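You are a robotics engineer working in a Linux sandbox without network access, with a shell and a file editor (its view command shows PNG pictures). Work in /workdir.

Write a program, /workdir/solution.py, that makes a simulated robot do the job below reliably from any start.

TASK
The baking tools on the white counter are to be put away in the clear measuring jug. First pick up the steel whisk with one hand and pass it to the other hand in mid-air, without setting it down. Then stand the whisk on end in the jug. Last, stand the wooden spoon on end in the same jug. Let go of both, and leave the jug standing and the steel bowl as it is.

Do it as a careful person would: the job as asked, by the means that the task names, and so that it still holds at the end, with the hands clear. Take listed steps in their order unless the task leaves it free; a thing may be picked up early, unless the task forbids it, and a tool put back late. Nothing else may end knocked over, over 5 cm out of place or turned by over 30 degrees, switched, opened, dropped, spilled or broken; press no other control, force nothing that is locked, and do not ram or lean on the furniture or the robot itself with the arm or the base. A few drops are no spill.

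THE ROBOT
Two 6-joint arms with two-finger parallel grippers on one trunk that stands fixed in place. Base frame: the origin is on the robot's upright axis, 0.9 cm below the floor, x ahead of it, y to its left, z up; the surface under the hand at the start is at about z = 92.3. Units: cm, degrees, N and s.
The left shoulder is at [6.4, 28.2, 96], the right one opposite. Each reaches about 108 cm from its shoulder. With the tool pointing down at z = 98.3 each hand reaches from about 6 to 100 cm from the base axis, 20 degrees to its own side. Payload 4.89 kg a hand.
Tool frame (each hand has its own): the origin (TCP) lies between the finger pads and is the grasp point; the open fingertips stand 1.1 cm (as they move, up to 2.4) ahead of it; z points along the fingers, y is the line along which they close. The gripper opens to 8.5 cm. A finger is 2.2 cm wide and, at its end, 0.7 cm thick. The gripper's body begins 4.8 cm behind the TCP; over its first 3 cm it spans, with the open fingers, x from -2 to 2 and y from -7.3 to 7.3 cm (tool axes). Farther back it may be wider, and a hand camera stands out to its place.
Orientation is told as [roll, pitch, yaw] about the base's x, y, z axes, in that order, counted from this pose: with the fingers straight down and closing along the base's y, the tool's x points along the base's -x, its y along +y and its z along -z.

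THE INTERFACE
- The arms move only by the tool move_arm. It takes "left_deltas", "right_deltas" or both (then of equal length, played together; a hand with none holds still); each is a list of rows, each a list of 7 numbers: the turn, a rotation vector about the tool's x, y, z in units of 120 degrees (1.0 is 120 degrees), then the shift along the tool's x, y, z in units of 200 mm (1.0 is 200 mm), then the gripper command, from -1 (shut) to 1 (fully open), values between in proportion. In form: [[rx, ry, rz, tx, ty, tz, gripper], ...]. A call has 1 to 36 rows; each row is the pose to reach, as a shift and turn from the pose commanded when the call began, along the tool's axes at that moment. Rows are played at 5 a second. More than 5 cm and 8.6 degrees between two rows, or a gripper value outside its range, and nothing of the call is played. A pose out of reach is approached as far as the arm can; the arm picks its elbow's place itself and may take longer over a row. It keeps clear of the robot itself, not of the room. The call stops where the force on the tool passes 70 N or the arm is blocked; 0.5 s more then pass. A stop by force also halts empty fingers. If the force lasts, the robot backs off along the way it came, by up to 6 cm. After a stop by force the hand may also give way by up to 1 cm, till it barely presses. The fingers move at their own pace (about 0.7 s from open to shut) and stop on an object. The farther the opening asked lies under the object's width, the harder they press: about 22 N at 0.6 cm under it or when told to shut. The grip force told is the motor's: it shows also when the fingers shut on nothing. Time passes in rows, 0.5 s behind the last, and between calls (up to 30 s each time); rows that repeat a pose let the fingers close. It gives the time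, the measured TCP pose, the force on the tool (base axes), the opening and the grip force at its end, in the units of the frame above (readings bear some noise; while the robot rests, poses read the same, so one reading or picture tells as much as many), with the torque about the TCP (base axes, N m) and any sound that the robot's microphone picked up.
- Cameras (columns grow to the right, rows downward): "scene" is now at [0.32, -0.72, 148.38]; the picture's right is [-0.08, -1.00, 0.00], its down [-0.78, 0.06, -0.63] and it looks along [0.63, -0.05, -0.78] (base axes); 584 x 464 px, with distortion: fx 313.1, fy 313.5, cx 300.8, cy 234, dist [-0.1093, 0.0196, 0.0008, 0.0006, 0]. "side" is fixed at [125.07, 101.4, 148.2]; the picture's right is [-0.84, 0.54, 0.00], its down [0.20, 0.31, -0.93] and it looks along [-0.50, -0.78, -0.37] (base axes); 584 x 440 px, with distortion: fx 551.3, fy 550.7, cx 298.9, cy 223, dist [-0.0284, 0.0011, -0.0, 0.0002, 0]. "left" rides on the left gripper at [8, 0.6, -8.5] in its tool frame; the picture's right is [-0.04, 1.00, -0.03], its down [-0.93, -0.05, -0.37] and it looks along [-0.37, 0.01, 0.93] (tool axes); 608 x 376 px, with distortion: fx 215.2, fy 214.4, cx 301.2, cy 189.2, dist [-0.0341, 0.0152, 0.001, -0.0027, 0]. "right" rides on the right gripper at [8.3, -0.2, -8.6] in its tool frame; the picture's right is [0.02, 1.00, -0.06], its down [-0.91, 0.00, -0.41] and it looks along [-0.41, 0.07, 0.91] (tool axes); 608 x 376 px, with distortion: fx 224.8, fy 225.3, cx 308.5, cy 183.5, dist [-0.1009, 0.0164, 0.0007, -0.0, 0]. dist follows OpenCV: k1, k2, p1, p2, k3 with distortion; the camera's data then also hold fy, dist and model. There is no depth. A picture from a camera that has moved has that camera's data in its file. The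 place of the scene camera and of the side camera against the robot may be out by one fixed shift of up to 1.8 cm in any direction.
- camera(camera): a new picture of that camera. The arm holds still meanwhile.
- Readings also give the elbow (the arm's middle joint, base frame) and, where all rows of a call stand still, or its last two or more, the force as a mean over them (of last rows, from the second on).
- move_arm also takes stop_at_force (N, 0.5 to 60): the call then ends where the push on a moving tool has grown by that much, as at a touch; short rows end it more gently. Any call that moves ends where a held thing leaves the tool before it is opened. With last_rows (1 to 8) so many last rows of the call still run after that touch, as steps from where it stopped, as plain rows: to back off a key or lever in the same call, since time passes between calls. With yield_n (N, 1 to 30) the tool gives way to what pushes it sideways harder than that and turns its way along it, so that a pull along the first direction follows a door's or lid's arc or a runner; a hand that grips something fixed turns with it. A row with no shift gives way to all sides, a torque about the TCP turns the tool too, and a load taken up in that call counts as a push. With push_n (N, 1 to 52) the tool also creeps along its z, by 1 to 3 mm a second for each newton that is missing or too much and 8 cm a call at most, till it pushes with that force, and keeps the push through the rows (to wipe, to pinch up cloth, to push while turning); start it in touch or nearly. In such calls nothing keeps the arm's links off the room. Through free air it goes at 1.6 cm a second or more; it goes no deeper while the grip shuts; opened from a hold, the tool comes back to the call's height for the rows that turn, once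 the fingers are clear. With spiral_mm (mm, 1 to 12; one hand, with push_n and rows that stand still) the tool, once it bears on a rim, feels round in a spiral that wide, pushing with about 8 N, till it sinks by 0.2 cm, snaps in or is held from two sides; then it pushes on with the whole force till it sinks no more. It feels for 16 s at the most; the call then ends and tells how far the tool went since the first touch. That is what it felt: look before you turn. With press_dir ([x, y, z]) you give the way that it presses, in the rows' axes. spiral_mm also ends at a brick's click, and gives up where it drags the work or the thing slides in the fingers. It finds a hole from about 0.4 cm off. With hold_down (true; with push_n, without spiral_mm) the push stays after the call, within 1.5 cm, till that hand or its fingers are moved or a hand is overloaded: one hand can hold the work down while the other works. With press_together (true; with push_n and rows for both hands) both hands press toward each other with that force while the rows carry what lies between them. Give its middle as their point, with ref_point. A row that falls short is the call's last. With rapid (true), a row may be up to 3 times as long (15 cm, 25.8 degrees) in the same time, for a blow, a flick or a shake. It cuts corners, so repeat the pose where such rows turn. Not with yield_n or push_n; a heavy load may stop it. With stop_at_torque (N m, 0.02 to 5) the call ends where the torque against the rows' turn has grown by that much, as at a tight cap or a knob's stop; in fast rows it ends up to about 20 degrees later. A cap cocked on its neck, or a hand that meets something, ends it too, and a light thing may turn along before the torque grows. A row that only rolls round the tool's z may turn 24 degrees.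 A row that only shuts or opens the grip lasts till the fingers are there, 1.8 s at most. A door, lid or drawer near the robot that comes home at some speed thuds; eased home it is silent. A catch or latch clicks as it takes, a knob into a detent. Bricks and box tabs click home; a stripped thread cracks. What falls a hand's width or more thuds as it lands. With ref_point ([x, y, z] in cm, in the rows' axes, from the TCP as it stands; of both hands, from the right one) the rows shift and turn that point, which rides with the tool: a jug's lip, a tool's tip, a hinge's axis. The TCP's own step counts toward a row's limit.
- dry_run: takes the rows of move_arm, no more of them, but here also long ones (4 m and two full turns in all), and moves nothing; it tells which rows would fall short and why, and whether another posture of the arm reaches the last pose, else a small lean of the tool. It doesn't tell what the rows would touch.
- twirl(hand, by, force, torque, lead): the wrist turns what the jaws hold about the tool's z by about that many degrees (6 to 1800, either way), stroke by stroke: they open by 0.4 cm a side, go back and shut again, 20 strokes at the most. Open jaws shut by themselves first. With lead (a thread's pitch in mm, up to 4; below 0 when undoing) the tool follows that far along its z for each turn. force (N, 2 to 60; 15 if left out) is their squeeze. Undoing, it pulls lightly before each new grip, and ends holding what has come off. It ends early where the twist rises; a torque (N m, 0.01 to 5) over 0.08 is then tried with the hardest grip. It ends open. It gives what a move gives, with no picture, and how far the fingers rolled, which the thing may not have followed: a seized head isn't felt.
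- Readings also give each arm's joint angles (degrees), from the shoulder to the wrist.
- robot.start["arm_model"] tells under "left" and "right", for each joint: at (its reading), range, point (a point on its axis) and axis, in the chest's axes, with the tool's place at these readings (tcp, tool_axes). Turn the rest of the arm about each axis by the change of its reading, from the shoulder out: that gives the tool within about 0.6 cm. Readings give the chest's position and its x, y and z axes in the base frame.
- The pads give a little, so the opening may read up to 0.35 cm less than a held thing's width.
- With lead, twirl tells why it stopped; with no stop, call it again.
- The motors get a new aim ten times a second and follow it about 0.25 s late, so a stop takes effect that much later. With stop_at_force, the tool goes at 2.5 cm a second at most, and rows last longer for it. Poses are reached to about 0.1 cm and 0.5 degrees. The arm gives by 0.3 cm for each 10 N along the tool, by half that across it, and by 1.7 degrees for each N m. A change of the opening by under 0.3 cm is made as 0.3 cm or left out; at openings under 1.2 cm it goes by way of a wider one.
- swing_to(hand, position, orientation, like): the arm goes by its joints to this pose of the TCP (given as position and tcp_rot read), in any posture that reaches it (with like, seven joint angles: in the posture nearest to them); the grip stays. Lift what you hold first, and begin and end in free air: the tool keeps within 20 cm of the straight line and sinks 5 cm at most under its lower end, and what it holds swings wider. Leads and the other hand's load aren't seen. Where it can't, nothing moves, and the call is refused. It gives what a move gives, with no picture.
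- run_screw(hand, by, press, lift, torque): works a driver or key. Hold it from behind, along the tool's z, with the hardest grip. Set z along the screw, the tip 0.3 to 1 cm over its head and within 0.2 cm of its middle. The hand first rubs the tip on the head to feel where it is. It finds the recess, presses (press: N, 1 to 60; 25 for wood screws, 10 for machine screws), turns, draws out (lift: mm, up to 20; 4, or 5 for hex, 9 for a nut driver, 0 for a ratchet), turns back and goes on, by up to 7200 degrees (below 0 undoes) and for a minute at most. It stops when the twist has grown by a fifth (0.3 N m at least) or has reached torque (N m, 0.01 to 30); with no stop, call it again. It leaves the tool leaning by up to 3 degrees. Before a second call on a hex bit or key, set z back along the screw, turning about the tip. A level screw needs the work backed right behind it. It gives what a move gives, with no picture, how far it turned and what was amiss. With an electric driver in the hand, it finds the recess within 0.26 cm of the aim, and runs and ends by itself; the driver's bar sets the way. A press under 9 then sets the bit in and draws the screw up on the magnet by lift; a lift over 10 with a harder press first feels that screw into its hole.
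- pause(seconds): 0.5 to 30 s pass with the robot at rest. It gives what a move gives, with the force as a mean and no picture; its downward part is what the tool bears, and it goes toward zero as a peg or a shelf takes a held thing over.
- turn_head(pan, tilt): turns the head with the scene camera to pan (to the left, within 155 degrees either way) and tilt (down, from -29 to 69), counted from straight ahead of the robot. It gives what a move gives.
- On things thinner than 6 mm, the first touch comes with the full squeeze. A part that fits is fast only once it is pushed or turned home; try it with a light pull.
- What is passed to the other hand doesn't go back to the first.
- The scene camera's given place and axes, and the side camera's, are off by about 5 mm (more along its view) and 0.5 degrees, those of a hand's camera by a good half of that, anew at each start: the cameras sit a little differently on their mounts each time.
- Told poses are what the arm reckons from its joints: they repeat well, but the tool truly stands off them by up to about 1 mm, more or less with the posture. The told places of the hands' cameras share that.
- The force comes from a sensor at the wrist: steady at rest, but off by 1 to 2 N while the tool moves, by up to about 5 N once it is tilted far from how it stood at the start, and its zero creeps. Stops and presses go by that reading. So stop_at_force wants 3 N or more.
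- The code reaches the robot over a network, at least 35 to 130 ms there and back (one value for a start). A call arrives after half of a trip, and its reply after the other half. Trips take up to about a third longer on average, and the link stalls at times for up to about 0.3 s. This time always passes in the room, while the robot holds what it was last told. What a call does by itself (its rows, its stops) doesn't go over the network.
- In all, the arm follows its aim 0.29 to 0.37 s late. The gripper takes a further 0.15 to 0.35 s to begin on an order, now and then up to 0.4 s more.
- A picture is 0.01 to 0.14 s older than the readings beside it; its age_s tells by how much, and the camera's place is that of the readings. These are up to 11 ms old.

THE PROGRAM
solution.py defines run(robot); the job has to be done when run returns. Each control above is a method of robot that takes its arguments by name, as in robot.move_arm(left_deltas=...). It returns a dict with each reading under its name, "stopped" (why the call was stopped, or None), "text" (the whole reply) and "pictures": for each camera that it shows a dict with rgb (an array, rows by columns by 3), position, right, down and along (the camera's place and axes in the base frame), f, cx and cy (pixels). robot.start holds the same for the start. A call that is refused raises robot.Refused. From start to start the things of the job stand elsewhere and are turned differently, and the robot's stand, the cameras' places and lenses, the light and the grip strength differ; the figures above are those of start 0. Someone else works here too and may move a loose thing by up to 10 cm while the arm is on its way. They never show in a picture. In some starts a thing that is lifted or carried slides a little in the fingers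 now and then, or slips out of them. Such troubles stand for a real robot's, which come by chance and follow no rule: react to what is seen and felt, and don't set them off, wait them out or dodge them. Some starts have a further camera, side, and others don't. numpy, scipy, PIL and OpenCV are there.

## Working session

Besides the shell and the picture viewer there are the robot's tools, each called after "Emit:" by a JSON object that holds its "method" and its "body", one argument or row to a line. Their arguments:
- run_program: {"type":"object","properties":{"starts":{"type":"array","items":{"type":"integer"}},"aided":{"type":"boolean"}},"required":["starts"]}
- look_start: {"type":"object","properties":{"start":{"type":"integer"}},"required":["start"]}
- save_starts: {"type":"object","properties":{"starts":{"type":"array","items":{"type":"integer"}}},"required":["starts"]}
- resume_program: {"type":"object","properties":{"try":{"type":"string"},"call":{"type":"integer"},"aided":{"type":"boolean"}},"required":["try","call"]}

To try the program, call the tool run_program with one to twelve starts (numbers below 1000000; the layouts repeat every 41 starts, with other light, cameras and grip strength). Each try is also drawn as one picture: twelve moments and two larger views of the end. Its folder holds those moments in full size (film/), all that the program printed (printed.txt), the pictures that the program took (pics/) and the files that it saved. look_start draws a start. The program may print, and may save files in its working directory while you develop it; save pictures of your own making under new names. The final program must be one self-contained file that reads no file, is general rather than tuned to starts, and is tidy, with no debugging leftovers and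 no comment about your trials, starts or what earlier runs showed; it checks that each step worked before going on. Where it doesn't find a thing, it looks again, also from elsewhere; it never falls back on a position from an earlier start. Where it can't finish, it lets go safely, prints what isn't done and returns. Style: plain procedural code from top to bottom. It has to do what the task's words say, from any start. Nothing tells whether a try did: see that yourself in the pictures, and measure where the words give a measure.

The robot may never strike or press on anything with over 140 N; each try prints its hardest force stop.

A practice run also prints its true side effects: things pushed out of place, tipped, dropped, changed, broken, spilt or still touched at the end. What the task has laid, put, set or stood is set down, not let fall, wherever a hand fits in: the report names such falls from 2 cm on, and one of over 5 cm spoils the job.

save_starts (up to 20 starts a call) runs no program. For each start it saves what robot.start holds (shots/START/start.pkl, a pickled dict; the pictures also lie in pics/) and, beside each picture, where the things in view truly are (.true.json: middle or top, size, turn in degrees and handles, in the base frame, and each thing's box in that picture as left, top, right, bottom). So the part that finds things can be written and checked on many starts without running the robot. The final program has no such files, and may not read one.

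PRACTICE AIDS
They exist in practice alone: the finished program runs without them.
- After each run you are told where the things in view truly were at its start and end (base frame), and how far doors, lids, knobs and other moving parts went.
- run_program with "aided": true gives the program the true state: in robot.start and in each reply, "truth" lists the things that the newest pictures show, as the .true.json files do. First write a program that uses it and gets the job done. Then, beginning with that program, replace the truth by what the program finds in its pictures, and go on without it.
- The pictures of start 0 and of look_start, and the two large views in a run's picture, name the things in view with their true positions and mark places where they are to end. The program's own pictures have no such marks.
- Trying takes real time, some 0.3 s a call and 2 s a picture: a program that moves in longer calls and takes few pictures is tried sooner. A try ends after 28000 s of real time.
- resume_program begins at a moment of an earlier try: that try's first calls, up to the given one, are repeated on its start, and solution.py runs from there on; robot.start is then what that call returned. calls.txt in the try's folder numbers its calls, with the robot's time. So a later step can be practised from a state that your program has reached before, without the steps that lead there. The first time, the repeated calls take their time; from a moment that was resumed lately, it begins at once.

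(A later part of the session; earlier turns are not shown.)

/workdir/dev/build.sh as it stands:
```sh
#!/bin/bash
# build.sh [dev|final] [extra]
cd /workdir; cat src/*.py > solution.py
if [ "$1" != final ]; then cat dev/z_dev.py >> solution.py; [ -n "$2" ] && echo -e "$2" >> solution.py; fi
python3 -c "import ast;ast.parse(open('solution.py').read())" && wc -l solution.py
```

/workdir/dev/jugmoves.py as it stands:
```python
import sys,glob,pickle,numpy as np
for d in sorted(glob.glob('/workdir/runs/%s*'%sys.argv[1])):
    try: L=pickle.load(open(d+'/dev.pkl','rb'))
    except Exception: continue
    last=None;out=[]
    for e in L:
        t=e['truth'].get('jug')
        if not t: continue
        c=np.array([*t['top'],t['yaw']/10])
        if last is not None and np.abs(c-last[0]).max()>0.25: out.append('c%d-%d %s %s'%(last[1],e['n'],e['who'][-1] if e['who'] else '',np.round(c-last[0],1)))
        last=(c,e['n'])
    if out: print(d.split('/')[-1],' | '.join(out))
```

```bash
cd /workdir && cat src/i_act.py
```

```text
# ---------------------------------------------------------------- the steps of the job

def park(job, hand):
    q = np.array([-15 - 0.6 * SIDE[hand] * job.ahead, -8, 72, 64, 90, 0])
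    if np.abs(q - joint_angles(job.reading, hand)).max() > 3:
        travel(job, hand, arm_at(hand, q)[0])


def rise(job):
    for hand in SIDE:
        T = tool_pose(job.reading, hand)
        glide(job, hand, raised(hand, T, max(ARM_FOOT[2] + 33 - place(T)[2], 1)), 4.0)


def stand_clear(job):
    for hand in SIDE:
        park(job, hand)


def back_off(job, hand, step=2.0):
    """Draws a hand straight back along its fingers, to where it has most room."""
    poses = tool_pose(job.reading, hand) @ shift(-col(np.arange(10)) * UP)
    glide(job, hand, poses[strain(job, hand, poses, job.opening[hand], surroundings(job, hand)).argmin()], step)


def grip_lying(job, hand, picking):
    """Comes down on the lying utensil with an eye on it, feels for the counter beside it and grips it."""
    thing, wide = job.utensil, job.utensil.thick + 3
    moved = "the %s is not where it was" % thing.name
    park(job, OTHER[hand])
    job.opening[hand] = OPEN
    travel(job, hand, raised(hand, picking_pose(job, thing, picking), 12))
    job.lost.add(thing.name)
    require(confirm(job, thing, [look(job, hand)]), moved)
    job.opening[hand] = wide
    glide(job, hand, with_fingertips_at(picking_pose(job, thing, picking), wide, job.level + 6))
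    require(confirm(job, thing, [look(job, hand)]), moved)
    grip = picking_pose(job, thing, picking)
    if not glide(job, hand, with_fingertips_at(grip, wide, job.level + 0.7), stop_at_force=5):
        glide(job, hand, with_fingertips_at(grip, wide, job.level - 2), 0.15, stop_at_force=4)
    surface = fingertip_height(tool_pose(job.reading, hand), wide)
    require(-1.8 < surface - job.level < 0.7 * thing.thick, "the fingers did not come down on the counter")
    glide(job, hand, with_fingertips_at(grip, wide, surface + 0.35))
    set_grip(job, hand, thing.thick + 0.6)
    glide(job, hand, with_fingertips_at(grip, thing.thick, surface + 0.08))
    set_grip(job, hand, 0)
    require(abs(job.reading[hand + "_grip_width"] - thing.thick + 0.1) < 0.45, "the fingers missed the %s" % thing.name)
    job.level, T = surface, job.poses[thing.name]
    require(not has_moved(job, hand, thing), moved)
    job.lost.discard(thing.name)
    take_hold(job, hand, T)


def lift(job):
    """Lifts the gripped utensil off the counter; slantwise where that keeps it clear of things and in reach."""
    thing, hand = job.utensil, job.holder
    grip, others = tool_pose(job.reading, hand), surroundings(job, hand)

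    def lifted(values, t):
        return shift(t * (values[..., :1] * X + values[..., 1:] * Y + 8 * UP)) @ grip

    def cost(values):
        return np.linalg.norm(values, axis=-1) / 2 + sum(
            strain(job, hand, T, thing.thick, others, moved_balls(T @ job.hold, thing.balls), len(thing.balls) + 4)
            for T in (lifted(values, t) for t in (0.25, 0.5, 0.75, 1)))

    glide(job, hand, lifted(search(job, cost, [(-10, 10), (-10, 10)], 250)[0], 1))


def slide_nearer(job):
    """Slides the utensil to where the other hand can pick it up; it does not leave the counter."""
    job.lost.add(job.utensil.name)
    hand, picking, moved = plan_slide(job, job.utensil)
    grip_lying(job, hand, picking)
    grip = tool_pose(job.reading, hand)
    play(job, hand, paced(lambda t: moved(t) @ grip, 1.0), stop_at_force=8)
    let_go(job)


def pass_over(job):
    """Passes the held utensil to the other hand, in the air."""
    thing, giver, taker = job.utensil, job.holder, OTHER[job.holder]
    if job.rounds_since_grip:
        across = axis(tool_pose(job.reading, giver), 1)
        check_hold(job, [look_from(job, taker, [place(held_pose(job))], 38, UP + [across, -across]), look(job, giver)])
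    giving, taking = plan_meeting(job)
    park(job, taker)
    travel(job, giver, giving)
    job.opening[taker] = thing.thick + 4
    for _ in range(3):
        ready = held_pose(job) @ taking @ shift(-9 * UP)
        travel(job, taker, ready)
        check_hold(job, [look(job, hand) for hand in SIDE])
        goal = held_pose(job) @ taking
        if np.linalg.norm(place(goal @ shift(-9 * UP)) - place(ready)) < 4:
            break
    require(hands_crowding(thing, np.linalg.inv(job.hold), taking, 0) < RULED_OUT,
            "there is no room for the other hand on the %s" % thing.name)
    glide(job, taker, goal @ shift(-6 * UP))
    require(not glide(job, taker, goal, stop_at_force=6), "the other hand met something on its way")
    set_grip(job, taker, 0)
    require(has_grip(job, taker), "the other hand missed the %s" % thing.name)
    take_hold(job, taker, held_pose(job))
    set_grip(job, giver, thing.thick + 2.5)
    back_off(job, giver)
    if thing is WHISK:
        job.taker = taker


def aim_at_jug(job):
    """Brings the held utensil over the jug and looks at both. Gives the values for pose_in_jug and way_out."""
    thing, hand, end = job.utensil, job.holder, job.plan.end

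    def cost(values):
        return standing_cost(job, hand, thing, end, job.hold, values)

    def over_jug(values):
        T = pose_in_jug(job, thing, end, values)
        return shift(way_out(T, end, values[5])) @ T @ np.linalg.inv(job.hold)

    def hovering(values):
        heights = np.arange(5)
        poses = raised(hand, over_jug(values), col(heights))
        others, load = surroundings(job, hand, but=[OTHER[hand]]), moved_balls(poses @ job.hold, thing.balls)
        return poses[np.argmin(strain(job, hand, poses, thing.thick, others, load) - 0.15 * heights)]

    for leeway in (4, 10, 25):
        park(job, OTHER[hand])
        values, least = search(job, cost, STANDING_BOUNDS, 6000)
        require(least < RULED_OUT, "there is no way into the jug")
        travel(job, hand, hovering(values))
        later = pose_in_jug(job, thing, end, values) @ np.linalg.inv(job.hold) @ shift(-col([0, 9]) * UP)
        lane = np.nan_to_num(arm_balls(hand, joints_for(hand, later), OPEN).reshape(-1, 4))
        targets = [place(job.poses["jug"]) + 5 * UP, place(held_pose(job)) - 3 * UP]
        across = unit(axis(later[0], 1) * [1, 1, 0])
        views = [look_from(job, OTHER[hand], targets, 38, UP + [across, -across], lane), look(job, hand)]
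        check_hold(job, views)
        require(confirm(job, JUG, views), "the jug is not where it was")
        if "whisk" in job.done and looks_down_on(views, JUG, job.poses["jug"]):
            seen_in_jug(job, WHISK, views)
        off = np.linalg.norm(place(hovering(values)) - job.reading[hand + "_position"])
        if off < 4 and cost(values[None])[0] < least + leeway:
            glide(job, hand, over_jug(values))
            return values
    raise RuntimeError("the %s does not come to rest over the jug" % thing.name)


def stand_in_jug(job):
    """Lowers the held utensil to the jug's floor, leans it to the rim and lets go."""
    thing, hand, end = job.utensil, job.holder, job.plan.end
    values = aim_at_jug(job)
    top, T = tool_pose(job.reading, hand), pose_in_jug(job, thing, end, values)
    bottom = T @ np.linalg.inv(job.hold)
    touched = (glide(job, hand, shift(0.1 * (place(top) - place(bottom))) @ bottom, stop_at_force=3.5)
               or glide(job, hand, shift(-3 * UP) @ bottom, 0.22, stop_at_force=3))
    short = job.reading[hand + "_position"][2] - place(bottom)[2]
    if not touched or short > 2.5 or has_moved(job, OTHER[hand], JUG):
        glide(job, hand, top)
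        raise RuntimeError("the %s did not come down on the jug's floor" % thing.name)
    values[4] = JUG.rim_radius - 1.1
    leaning = shift((short + 0.1) * UP) @ pose_in_jug(job, thing, end, values) @ np.linalg.inv(job.hold)
    if not np.isnan(joints_for(hand, leaning)).any():
        glide(job, hand, leaning, 0.5, stop_at_force=4)
    let_go(job)


def let_go(job):
    thing, hand = job.utensil, job.holder
    leave_hold(job)
    set_grip(job, hand, job.reading[hand + "_grip_width"] + 0.8)
    set_grip(job, hand, thing.thick + 3)
    back_off(job, hand, 1.0)


def free_hands(job):
    """Opens any hand that holds nothing, and draws it back from whatever is close to it."""
    for hand in SIDE:
        if hand != job.holder:
            if job.opening[hand] == 0:
                set_grip(job, hand, min(job.reading[hand + "_grip_width"] + 3, OPEN))
            balls = moved_balls(tool_pose(job.reading, hand), hand_balls(job.opening[hand]))
            if gaps_around(job, balls, surroundings(job, hand)).min() < 2:
                back_off(job, hand)


def lay_down(job):
    """Lays the held utensil on a free part of the counter."""
    thing, hand = job.utensil, job.holder
    park(job, OTHER[hand])
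    others = surroundings(job, hand)

    def tool_at(values, height):
        return resting(thing, values, job.level + height) @ turn(X, values[..., 3]) @ np.linalg.inv(job.hold)

    def cost(values):
        load = moved_balls(tool_at(values, 6) @ job.hold, thing.balls)
        return (strain(job, hand, tool_at(values, 6), thing.thick, others, load) + 3 * exposure(job, load)
                + strain(job, hand, tool_at(values, 1), thing.thick + 3, others, low=4))

    values, least = search(job, cost, [(25, 105), (-60, 90), (-200, 200), (-200, 200)], 4000)
    require(least < RULED_OUT, "there is no room to lay the %s down" % thing.name)
    travel(job, hand, tool_at(values, 6))
    require(glide(job, hand, tool_at(values, -2), 0.4, stop_at_force=4), "the counter was not felt")
    let_go(job)


def put_away(job):
    """Takes the next utensil from where it now is, lying or held, into the jug."""
    if "jug" in job.lost:
        seek(job, JUG)
    if job.holder is None:
        job.utensil = SPOON if "whisk" in job.done else WHISK
        if job.rounds_since_grip == 4:
            survey(job)
        if job.utensil.name in job.lost:
            stand_clear(job)
            seek(job, job.utensil)
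        job.plan = plan_for(job, job.utensil)
        if job.plan.cost >= RULED_OUT:
            return slide_nearer(job)
        grip_lying(job, job.plan.hand, job.plan.picking)
        lift(job)
    if job.plan.passing and job.holder == job.plan.hand:
        pass_over(job)
    stand_in_jug(job)
```

```bash
cd /workdir && cat src/g_look.py
```

```text
# ---------------------------------------------------------------- looking

def line_of_sight(reading, hand):
    """A hand camera's place in the tool frame, aimed at the middle of what the fingers leave free."""
    picture, to_tool = reading["pictures"][hand], np.linalg.inv(tool_pose(reading, hand))
    along = to_tool[:3, :3] @ picture["along"]
    top = np.arctan2(-along[0], along[2]) - np.arctan2(picture["cy"], picture["f"])
    middle = (top + np.radians(34)) / 2
    return pose_from((to_tool @ [*picture["position"], 1])[:3], [-np.sin(middle), 0, np.cos(middle)], X)


def look(job, hand):
    return make_view(hand, job.robot.camera(camera=hand)["pictures"][hand], job.reading)


def look_from(job, hand, targets, distance, directions, keep_off=TRUNK):
    """Brings a free hand's camera to see some points, from near the best of some directions, and looks."""
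    others = np.concatenate([surroundings(job, hand), keep_off])
    screens = surroundings(job, hand, but=[thing.name for thing in THINGS])
    middle = np.mean(targets, 0)

    def poses(values):
        slope = np.radians(values[:, 1:2])
        away = np.cos(slope) * heading(values[:, 0]) + np.sin(slope) * UP
        eye = pose_from(middle + values[:, 2:3] * away, -away, foot(hand) - middle - 60 * UP) @ turn(UP, values[:, 3])
        return eye, eye @ np.linalg.inv(job.sight[hand])

    def hidden(eye, target):
        ray = target + col(np.linspace(0.25, 0.85, 8)) * (place(eye) - target)[:, None]
        return ramp(gaps_around(job, np.pad(ray, ((0, 0), (0, 0), (0, 1))), screens, 8), 4, -1).max(-1)

    def cost(values):
        eye, T = poses(values)
        askew = 1 + (axis(eye, 2) @ unit(directions).T).min(-1)
        return (strain(job, hand, T, OPEN, others) + 1.5 * sum(hidden(eye, target) for target in targets) + 4 * askew
                + ((values[:, 2] - distance) / 18) ** 2 + (values[:, 3] / 150) ** 2)

    values, least = search(job, cost, [(-200, 200), (10, 89), (distance - 5, distance + 45), (-90, 90)], 1200)
    if least < RULED_OUT:
        job.opening[hand] = OPEN
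        travel(job, hand, poses(values[None])[1][0])
    return look(job, hand)


def lookout(job, hand, ahead, step):
    """A pose high over the counter; the steps from 0 to 7 look ever farther out."""
    eye, target = carry(turn(UP, ahead), np.array([[36 + 4.6 * step, SIDE[hand] * 19 + 3 * (-1) ** step, 42],
                                                   [45 + 7.5 * step, SIDE[hand] * 12 - 3, -4]]) + ARM_FOOT[2] * UP)
    eyes = eye + col(sorted(range(-50, 51), key=abs)) * unit((foot(hand) - eye) * [1, 1, 0])
    poses = pose_from(eyes, target - eyes, -heading(ahead)) @ np.linalg.inv(job.sight[hand])
    bend = joints_for(hand, poses)[:, 2]
    return poses[np.argmax((bend > 25) & (np.linalg.norm((eyes - foot(hand))[:, :2], axis=-1) > 27))]


def note(job, thing, T):
    """Notes where a thing rests; what stands in the jug goes along with it."""
    if thing is JUG:
        for name in job.done:
            job.poses[name] = shift(place(T) - place(job.poses["jug"])) @ job.poses[name]
    job.poses[thing.name] = T


def rub_out(job):
    """Takes the things of the job off the map of what else stands on the counter, once their places are known,
    and with them the specks that lie wholly close to them."""
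    heights, touching = job.heights, np.ones((3, 3))
    tops = np.concatenate([plan_view(job.level, 1.0) + col(heights) * UP, col(0 * heights)], -1)
    for thing in THINGS:
        if thing.name in job.mapped - job.lost:
            gaps = gaps_between(tops, moved_balls(job.poses[thing.name], thing.balls))
            reach = 1.5 if thing is JUG else np.where(heights < 7, 4, 2)
            patches, _ = ndimage.label(heights * (gaps > reach), touching)
            heights *= (patches > 0) & np.isin(patches, patches[gaps > np.max(reach) + 2.5])
    job.mapped &= job.lost
    patches, _ = ndimage.label(heights, touching)
    solid = (patches > 0) & (np.bincount(patches.ravel())[patches] >= 7)
    job.room = ndimage.distance_transform_edt(np.arange(MAP_SIZE[2]) > col(np.where(solid, heights, -1)))


def chart(job, views):
    """Finds the counter's height and extent, the things of the job, and what else stands there. A thing that is
    not clearly seen stays lost, and its likeliest place is noted for a closer look."""
    clouds = stereo_clouds(views)
    job.level = counter_level(views, clouds)
    job.top = counter_top(views, job.level)
    job.inland = ndimage.distance_transform_edt(job.top) - ndimage.distance_transform_edt(~job.top)
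    squares = plan_view(job.level, 1.0)
    near = job.top & (np.minimum(*(np.linalg.norm(squares - foot(hand), axis=-1) for hand in SIDE)) < 116)
    for thing in THINGS:
        if thing.name not in job.done:
            T, score = find(views[6::3] + views[-2:-1] if thing is JUG else views, thing, job.level, near)
            if score > thing.least_score:
                note(job, thing, T)
                job.lost.discard(thing.name)
            elif T is not None and thing.name in job.lost and not at_jug(job, thing):
                note(job, thing, T)
    job.heights, job.mapped = height_map(clouds, job.level), {thing.name for thing in THINGS}
    rub_out(job)


def survey(job):
    """Looks all over the counter; if it has done so before, from other places."""
    ahead, views = job.ahead + (0 if job.top is None else job.random.uniform(-12, 12)), []
    for step in range(8):
        for hand in SIDE:
            travel(job, hand, lookout(job, hand, ahead, step))
            views.append(look(job, hand))
    chart(job, views)


def looks_down_on(views, thing, T):
    """Tells whether a view shows the thing steeply enough to tell how far away it is."""
    return any(unit(view.eye - place(T))[2] > 0.62 for view in best_views(views, thing, T, len(views)))


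def confirm(job, thing, views):
    """Tells whether the views show a resting thing about where it was last seen, and corrects its pose."""
    (T, score), *rivals = fits_along(views, thing, job.poses[thing.name], job.level)
    bar = max([thing.least_score] + [s - 0.02 for rival, s in rivals if np.linalg.norm(place(rival - T)) > 2.5])
    exact = thing is not JUG or looks_down_on(views, thing, T)
    if score < bar or np.linalg.norm(place(T - job.poses[thing.name])) > (2.5 if exact else 4):
        job.lost.add(thing.name)
        return False
    if exact:
        note(job, thing, T)
    return True


def has_moved(job, hand, thing):
    """Tells whether a hand's camera shows the place where a thing rested, but not the thing in it."""
    views = best_views([look(job, hand)], thing, job.poses[thing.name], 1)
    return bool(views) and not confirm(job, thing, views)


def seek(job, thing):
    """Looks for a lost thing from several sides round its last place, and then all over the counter."""
    if thing.name in job.poses:
        spot = place(job.poses[thing.name]) * [1, 1, 0] + job.level * UP
        hand = min((hand for hand in SIDE if hand != job.holder), key=lambda hand: np.linalg.norm(foot(hand) - spot))
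        near = job.top & (np.linalg.norm(plan_view(job.level, 1.0) - spot, axis=-1) < (16 if thing is JUG else 35))
        views = []
        for aside, margin in ((-35, None), (35, 0.08), (0, 0)):
            direction = heading(bearing(foot(hand) - spot) + aside) + 1.5 * UP
            views.append(look_from(job, hand, [spot + 3 * UP], 43, [direction]))
            if margin is not None:
                T, score = find(views, thing, job.level, near)
                if score > thing.least_score + margin:
                    note(job, thing, T)
                    job.lost.discard(thing.name)
                    return rub_out(job)
    if job.holder is None:
        survey(job)
    require(thing.name not in job.lost, "the %s is not to be seen" % thing.name)


def fit_anywhere(job, views, thing, pose_of, bounds, spread, tries, last):
    """Like fit, but from anywhere within bounds; where in doubt, near the last known pose."""
    def cost(values):
        T = pose_of(values)
        return 0.07 * ramp(np.linalg.norm(place(T - last), axis=-1), 1.5, 5) - match(views, thing, T)

    return fit(views, thing, pose_of, search(job, cost, bounds, tries)[0], spread)


def check_hold(job, views):
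    """Corrects the held utensil's pose for any sliding between the pads."""
    thing, tool = job.utensil, tool_pose(job.reading, job.holder)
    along = axis(job.hold, 0)

    def pose_of(values):
        slid = turn(Y, values[..., 2]) @ shift(values[..., :1] * along + values[..., 1:2] * np.cross(along, Y))
        return tool @ slid @ job.hold @ turn(X, values[..., 3] * (thing is SPOON))

    def likelihood(found):
        values, score = found
        return score - 0.07 * ramp(np.linalg.norm(values[:3] / spread[:3]), 1, 7)

    if not best_views(views, thing, held_pose(job), 1):
        return
    bounds, spread = [(-5, 5), (-1.5, 1.5), (-35, 35), (-20, 20)], [0.6, 0.4, 3, 6]
    fits = [fit(views, thing, pose_of, np.zeros(4), spread),
            fit_anywhere(job, views, thing, pose_of, bounds, spread, 2000, held_pose(job))]
    values, _ = max(fits, key=likelihood)
    slides = np.linspace(-13, 13, 11) - dot(place(job.hold), along)
    fits += [fit(views, thing, pose_of, [slide, *values[1:]], spread) for slide in slides if 2 < abs(slide) < 13]
    values, score = max(fits, key=likelihood)
    if score > thing.least_score:
        job.hold = np.linalg.inv(tool) @ pose_of(values)


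def seen_in_jug(job, thing, views):
    """Tells whether the views show the utensil standing in the jug, and notes how it stands."""
    best, last = thing.least_in_jug, job.poses[thing.name]
    for end in thing.end_grips:
        def pose_of(values):
            return pose_in_jug(job, thing, end, values)

        room = JUG.floor_radius + 0.8 - lowest_ball(thing, end)[3]
        bounds = [(-200, 200), (2 * thing.foot_back - 1, room), (-room, room), (-100, 100), (4, 5.5)]
        values, score = fit_anywhere(job, views, thing, pose_of, bounds, [4, 0.4, 0.4, 15, 0.3], 5000, last)
        if score > best:
            best, job.poses[thing.name] = score, pose_of(values)
    return best > thing.least_in_jug


def check_jug(job):
    """Looks, with both hands and from several sides, which of the utensils let go at the jug stand in it."""
    for steepness, aside in ((1.5, 90), (0.8, 30), (2.5, 150)):
        unseen = [thing for thing in UTENSILS if thing.name in job.lost and at_jug(job, thing)]
        if job.holder or not unseen:
            return
        spot, across = place(job.poses["jug"]), heading(bearing(axis(job.poses[unseen[0].name], 0)) + aside)
        hands = sorted(SIDE, key=lambda hand: np.linalg.norm(job.reading[hand + "_position"] - spot))
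        targets, directions = spot + col([5, 19]) * UP, steepness * UP + [across, -across]
        views = [look_from(job, hand, targets, 36, directions) for hand in hands]
        job.lost.discard("jug")
        if not confirm(job, JUG, views):
            seek(job, JUG)
        job.done |= {thing.name for thing in unseen if seen_in_jug(job, thing, views)}
        job.lost -= job.done
        rub_out(job)
```

```bash
cd /workdir && bash dev/build.sh final && awk 'length>120' solution.py | head; cp solution.py dev/final_v3.py; python3 -m pyflakes solution.py 2>&1 | head
```

```text
1504 solution.py
python3.13: No module named pyflakes
```

```bash
cd /workdir && bash dev/build.sh dev && cat dev/z_dev.py | head -80
```

```text
1585 solution.py


# ================================================================ DEV ONLY
import pickle, signal, time, traceback, copy, sys
np.set_printoptions(precision=1, suppress=True, linewidth=200)
LOG, CUR = [], {}
import builtins, re
_TR = open("trace.txt", "w")
def tr(*a):
    _TR.write(re.sub(" +", " ", " ".join(str(x) for x in a)).replace("np.float64", "").replace("[ ", "[").replace(" ]", "]") + "\n"); _TR.flush()
def _t(): return "[%.0f c%d cpu%.0f]" % (CUR.get("t", 0), CUR.get("n", 0), time.process_time())
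def _things(r):
    t = r.get("truth") or []
    return {x["name"]: x for x in (t if isinstance(t, list) else t["things"])}
def print(*a):
    tr(_t(), "##", *a); CUR["p"] = CUR.get("p", 0) + 1
    if not str(a[0]).startswith("Done") and CUR["p"] < 7 or str(a[0]).startswith("Not"): builtins.print("c%d" % CUR.get("n", 0), *[str(x)[:60] for x in a if x != "Trouble:"])
class Spy:
    def __init__(s, robot): s.r = robot; s.start = robot.start; s.Refused = robot.Refused; CUR["r"] = robot.start
    def move_arm(s, **k):
        r = s.r.move_arm(**k); CUR.update(r=r, t=r["time_s"], n=CUR.get("n", 0) + 1)
        h = "left" if "left_deltas" in k else "right"
        who = [f.name for f in traceback.extract_stack() if f.name not in ("w", "play", "move_arm")][-2:]
        if "survey" not in who:
            tr(_t(), h[0], "/".join(who), len(k[h + "_deltas"]), np.array(r[h + "_position"]), "F", np.array(r[h + "_ft_force"]), "w", r["left_grip_width"], r["right_grip_width"], re.sub(r"stopped in |\(\w+ hand\)|the force on the tool changed by as much as was asked|; the commanded.*", "", r["stopped"] or ""), [l for l in r["text"].split("\n") if l.split(":")[0] not in s.start and l.strip() and not re.search("joints allow|mean force|stopped in", l)] or "")
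        return r
    def camera(s, camera):
        r = s.r.camera(camera=camera); CUR["n"] = CUR.get("n", 0) + 1
        who = [f.name for f in traceback.extract_stack() if f.name in ("survey", "seek", "pick_up", "pass_over", "stand_in_jug", "check_jug", "grip_lying", "draw_nearer", "aim_at_jug")]
        j = CUR["job"]
        LOG.append(dict(who=who, cam=camera, pic=r["pictures"][camera], truth=_things(r), reading={k: v for k, v in CUR["r"].items() if k != "pictures"}, n=CUR["n"],
                        job=copy.deepcopy(dict(poses=j.poses, level=j.level, holder=j.holder, hold=j.hold, utensil=j.utensil and j.utensil.name))))
        CUR.setdefault("truth", {}).update(_things(r))
        return r
    def __getattr__(s, k): return getattr(s.r, k)
def _true(name):
    t = CUR.get("truth", {}).get({"spoon": "wooden spoon"}.get(name, name))
    if not t: return None
    if name == "jug": return np.array(t["top"]) - 0.4 * UP, UP
    c, h = np.array(t["centre"]), np.array(t["handles"][0])
    return c, unit(c - h), h, t["tilt"]
def _cmp(name, T):
    t = _true(name)
    if t is None: return "%s at %s" % (name, place(T))
    if name == "jug": return "jug at %s err %s" % (place(T), place(T) - t[0])
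    s = -8.0 if name == "whisk" else -6.0
    return "%s at %s dir %s errH %s errC %s" % (name, place(T), axis(T, 0), T[:3, :3].T @ (place(T) + s * axis(T, 0) - t[2]), T[:3, :3].T @ (place(T) - t[0]))
def _wrap(name, before=None, after=None):
    f = globals().get(name)
    if f is None: return
    def w(*a, **k):
        if a and hasattr(a[0], "robot"): CUR["job"] = a[0]
        if before: before(*a, **k)
        r = f(*a, **k)
        if after: after(r, *a, **k)
        return r
    globals()[name] = w
def _save_job(j):
    d = {k: v for k, v in vars(j).items() if k not in ("robot", "room", "utensil", "views")}; d["heights_"] = (j.room == 0).sum(-1).astype(np.uint8)
    pickle.dump(d, open("job.pkl", "wb"))
_wrap("park"); _wrap("glide"); _wrap("look")
_wrap("travel", after=lambda r, j, h, g: np.abs(joints_for(h, g) - joint_angles(j.reading, h)).max() > 1.5 and tr("  TRAVEL OFF", joints_for(h, g), joint_angles(j.reading, h)))
_wrap("survey", after=lambda r, j: (tr(_t(), "survey level %.2f" % j.level), _save_job(j)))
_wrap("fit", after=lambda r, v, th, *a, **k: not {"find", "confirm"} & {f.name for f in traceback.extract_stack()} and tr("   fit", th.name, r[0], "%.2f" % r[1]))
_wrap("fits_along", after=lambda r, *a: CUR.update(sc=" ".join("%.2f" % s for _, s in r)))
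_wrap("confirm", after=lambda r, j, th, v: tr(_t(), "confirm", r, CUR["sc"], _cmp(th.name, j.poses[th.name])))
_wrap("seek", before=lambda j, th: tr(_t(), "SEEK", th.name), after=lambda r, j, th: tr(_t(), "seek", _cmp(th.name, j.poses[th.name])))
_wrap("check_hold", before=lambda j, v: tr(_t(), "hold before", _cmp(j.utensil.name, held_pose(j))), after=lambda r, j, v: tr(_t(), "hold after ", r, _cmp(j.utensil.name, held_pose(j))))
_wrap("plan_for", after=lambda r, j, th: tr(_t(), "plan", th.name, r.hand, "end", r.end, "pass", r.passing, r.picking, "cost %.1f" % r.cost))
_wrap("plan_taking", after=lambda r, j, *a: j.holder and tr("   taking", np.array(r)))
_wrap("seen_in_jug", after=lambda r, j, th, v: tr(_t(), "in_jug", r, _cmp(th.name, j.poses[th.name])))
_wrap("find", after=lambda r, v, th, *a: tr("   find", th.name, len(v), "%.2f" % r[1], r[0] is not None and _cmp(th.name, r[0])))
_wrap("search", after=lambda r, j, c, b, *a: (lambda who: who in ("lift", "plan_meeting", "plan_slide", "lay_down", "stand_in_jug", "look_from", "aim_at_jug") and tr("   search", who, r[0], "%.2f" % r[1]))(traceback.extract_stack()[-3].name))
_run = run
def _alarm(*a): raise SystemExit("WATCHDOG")
def run(robot):
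    try: signal.signal(signal.SIGALRM, _alarm); signal.alarm(2400)
    except Exception as e: tr("no watchdog", e)
    try: _run(Spy(robot))
    except BaseException: tr("## CRASH", traceback.format_exc()[-900:]); builtins.print("CRASH")
```

Emit:
{"method": "run_program", "body": {
  "starts": [310,269,268,276,308,289],
  "aided": true
}}

```text
start 310: the program ran to its end; ended at 283 s after 126 calls; force stops 0; side effects: none; picture: runs/025_start310/film.png
truly, at the start (base frame, cm): whisk middle [78.6, 39.6, 93.1], turned -56.0 degrees; jug top [71.8, 76.4, 90.8], turned -19.0 degrees; wooden spoon middle [59.8, 60.0, 91.2], turned -175.0 degrees; gingerbread ornament middle [37.3, 77.0, 98.5], turned -83.0 degrees; measuring jug middle [73.2, 75.9, 97.7], turned -19.0 degrees; lid middle [57.8, 33.6, 100.8], turned 7.0 degrees; top peninsula drawer middle [49.3, 65.1, 76.1], slid to 0.0 (shut 0.0, open 38.0); choc spread jar middle [57.8, 33.6, 95.9], turned 7.0 degrees
truly, at the end (base frame, cm): whisk middle [68.4, 77.0, 103.1], turned -25.0 degrees; jug top [71.8, 76.1, 90.8], turned -20.0 degrees; wooden spoon middle [76.2, 76.7, 103.9], turned -23.0 degrees; gingerbread ornament middle [37.3, 77.0, 98.5], turned -83.0 degrees; lid middle [57.8, 33.6, 100.8], turned 7.0 degrees; choc spread jar middle [57.8, 33.6, 95.9], turned 7.0 degrees
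truly, parts that move: top peninsula drawer slides from 0 (shut) to 380 (open) mm: 0 at the start, 0 to 0 on the way, 0 at the end; middle peninsula drawer slides from 0 (shut) to 380 (open) mm: 0 at the start, 0 to 0 on the way, 0 at the end

start 269: the program ran to its end; ended at 356 s after 168 calls; force stops 0; side effects: none; picture: runs/025_start269/film.png
truly, at the start (base frame, cm): whisk middle [78.6, 39.6, 93.1], turned -56.0 degrees; jug top [71.8, 76.4, 90.8], turned -19.0 degrees; wooden spoon middle [59.8, 60.0, 91.2], turned -175.0 degrees; gingerbread ornament middle [37.3, 77.0, 98.5], turned -83.0 degrees; lid middle [57.8, 33.6, 100.8], turned 7.0 degrees; measuring jug middle [73.2, 75.9, 97.7], turned -19.0 degrees; choc spread jar middle [57.8, 33.6, 95.9], turned 7.0 degrees
truly, at the end (base frame, cm): whisk middle [71.4, 72.7, 103.1], turned 88.0 degrees; jug top [71.5, 76.3, 90.8], turned -17.0 degrees; wooden spoon middle [67.7, 79.3, 104.3], turned -80.0 degrees; lid middle [57.8, 33.6, 100.8], turned 7.0 degrees; gingerbread ornament middle [37.3, 77.0, 98.5], turned -83.0 degrees; choc spread jar middle [57.8, 33.6, 95.9], turned 7.0 degrees
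truly, parts that move: top peninsula drawer slides from 0 (shut) to 380 (open) mm: 0 at the start, 0 to 0 on the way, 0 at the end; middle peninsula drawer slides from 0 (shut) to 380 (open) mm: 0 at the start, 0 to 0 on the way, 0 at the end
c114 the spoon slipped out of the fingers
c132 the spoon slipped out of the fingers

start 268: the program ran to its end; ended at 303 s after 139 calls; force stops 0; side effects: none; picture: runs/025_start268/film.png
truly, at the start (base frame, cm): whisk middle [56.5, -3.0, 93.4], turned -151.0 degrees; jug top [88.4, 28.3, 91.2], turned 47.0 degrees; wooden spoon middle [88.2, -9.0, 91.5], turned 56.0 degrees; lid middle [85.5, 11.3, 101.1], turned -71.0 degrees; measuring jug middle [89.4, 29.4, 98.0], turned 47.0 degrees; can of soup middle [72.3, -9.5, 96.3], turned -62.0 degrees
truly, at the end (base frame, cm): whisk middle [88.3, 31.2, 103.9], turned -78.0 degrees; jug top [88.4, 28.3, 91.2], turned 47.0 degrees; wooden spoon middle [84.6, 24.7, 103.8], turned -108.0 degrees; bag of flour middle [71.4, -41.5, 100.3], turned 90.0 degrees
truly, parts that move: top peninsula drawer slides from 0 (shut) to 380 (open) mm: 0 at the start, 0 to 0 on the way, 0 at the end; middle peninsula drawer slides from 0 (shut) to 380 (open) mm: 0 at the start, 0 to 0 on the way, 0 at the end
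c48 the whisk slipped out of the fingers

start 276: the program ran to its end; ended at 287 s after 130 calls; force stops 0; side effects: none; picture: runs/025_start276/film.png
truly, at the start (base frame, cm): whisk middle [59.4, 2.5, 94.7], turned 51.0 degrees; jug top [103.2, 15.8, 92.5], turned 49.0 degrees; wooden spoon middle [73.3, -3.3, 92.8], turned -120.0 degrees
truly, at the end (base frame, cm): whisk middle [101.6, 11.4, 104.7], turned 39.0 degrees; jug top [103.9, 14.8, 92.5], turned 43.0 degrees; wooden spoon middle [100.4, 18.4, 106.8], turned 124.0 degrees
truly, parts that move: top peninsula drawer slides from 0 (shut) to 380 (open) mm: 0 at the start, 0 to 0 on the way, 0 at the end
c39 the whisk is not where it was

start 308: the program ran to its end; ended at 241 s after 106 calls; force stops 0; side effects: none; picture: runs/025_start308/film.png
truly, at the start (base frame, cm): whisk middle [47.6, 35.0, 94.6], turned -19.0 degrees; jug top [51.7, 87.0, 92.4], turned -131.0 degrees; wooden spoon middle [43.5, 57.3, 92.8], turned 154.0 degrees; mild mustard bottle middle [73.1, 53.0, 101.2], turned -91.0 degrees
truly, at the end (base frame, cm): whisk middle [48.9, 84.6, 104.7], turned 22.0 degrees; jug top [51.9, 86.8, 92.4], turned -132.0 degrees; wooden spoon middle [55.2, 90.4, 105.1], turned 17.0 degrees; mild mustard bottle middle [73.1, 53.0, 101.2], turned -91.0 degrees; measuring jug middle [50.9, 85.7, 99.2], turned -132.0 degrees
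truly, parts that move: top peninsula drawer slides from 0 (shut) to 380 (open) mm: 0 at the start, 0 to 0 on the way, 0 at the end; middle peninsula drawer slides from 0 (shut) to 380 (open) mm: 0 at the start, 0 to 0 on the way, 0 at the end

start 289: the program ran to its end; ended at 259 s after 124 calls; force stops 0; side effects: none; picture: runs/025_start289/film.png
truly, at the start (base frame, cm): whisk middle [81.4, -1.1, 94.2], turned 31.0 degrees; jug top [96.3, 18.6, 91.9], turned 49.0 degrees; wooden spoon middle [103.0, -6.5, 92.3], turned 91.0 degrees; candy-striped tree ornament middle [70.7, 12.9, 100.3], turned 169.0 degrees
truly, at the end (base frame, cm): whisk middle [93.8, 21.3, 104.4], turned -64.0 degrees; jug top [96.3, 18.6, 91.9], turned 49.0 degrees; wooden spoon middle [96.1, 22.8, 104.9], turned 121.0 degrees
truly, parts that move: top peninsula drawer slides from 0 (shut) to 380 (open) mm: 0 at the start, 0 to 0 on the way, 0 at the end
c39 the whisk is not where it was
```

```bash
cd /workdir && OMP_NUM_THREADS=1 python3 dev/jugmoves.py 025 2>&1 | tail -30; grep -n -B6 -A3 "slipped" runs/025_start269/trace.txt | cut -c1-220 | head -60
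```

```text
025_start276 c76-82 check_jug [-0.3  0.   0.  -0.2] | c112-116 stand_in_jug [ 0.6 -0.7  0.  -0.2] | c116-122 check_jug [ 0.4 -0.3  0.  -0.2]
025_start310 c112-116 stand_in_jug [ 0.  -0.3  0.  -0.1]
119-[226 c110 cpu41] l grip_lying/glide 3 [55.6 59.3 93.2] F [0.8 -0.7 0.2] w 1.8 8.51 
120-[228 c111 cpu41] l grip_lying/set_grip 5 [55.6 59.3 93.2] F [1. -0.5 0.3] w 1.08 8.51 
121- search lift [0. -0.] 0.91
122-[231 c113 cpu41] l lift/glide 7 [55.7 59.3 101.2] F [0.5 -1. -0.8] w 1.08 8.51 
123- search aim_at_jug [-200. -0.2 3.1 88.5 4. 0.5] 2.50
124-[235 c114 cpu42] l aim_at_jug/travel 13 [55. 58.4 110.5] F [1.2 -1. -0.1] w 0.0 8.51 row 13 : the held thing left the tool 
125:[235 c114 cpu42] ## Trouble: the spoon slipped out of the fingers
126-[238 c115 cpu42] l free_hands/set_grip 5 [55. 58.4 110.5] F [1.3 -1.3 -0.3] w 3.01 8.51 
127-[242 c116 cpu43] l park/travel 17 [45. 56.2 131.1] F [0.5 0.1 -0.5] w 3.01 8.51 
128-[242 c116 cpu43] SEEK spoon
--
142-[263 c127 cpu48] l grip_lying/glide 3 [71.3 52. 93.2] F [0.8 -0.1 -0.6] w 4.19 8.51 
143-[265 c128 cpu48] l grip_lying/set_grip 5 [71.3 52. 93.2] F [0.9 0. -0.8] w 1.8 8.51 
144-[266 c129 cpu48] l grip_lying/glide 3 [71.2 52.1 93.2] F [0.9 -0.2 -0.8] w 1.8 8.51 
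145-[268 c130 cpu48] l grip_lying/set_grip 5 [71.2 52.1 93.2] F [0.9 0.1 -0.8] w 1.24 8.51 
146- search lift [0. -0.] 0.44
147-[270 c132 cpu49] l lift/glide 7 [71.2 52. 99.3] F [1.4 0.5 -1.5] w 0.0 8.51 row 5 : the held thing left the tool 
148:[270 c132 cpu49] ## Trouble: the spoon slipped out of the fingers
149-[272 c133 cpu49] l free_hands/set_grip 5 [71.2 52. 99.3] F [1. 0.6 -1.3] w 3.01 8.51 
150-[276 c134 cpu49] l park/travel 14 [45. 56.1 131.1] F [0.7 -0.1 -0.1] w 3.01 8.51 
151-[276 c134 cpu49] SEEK spoon
```

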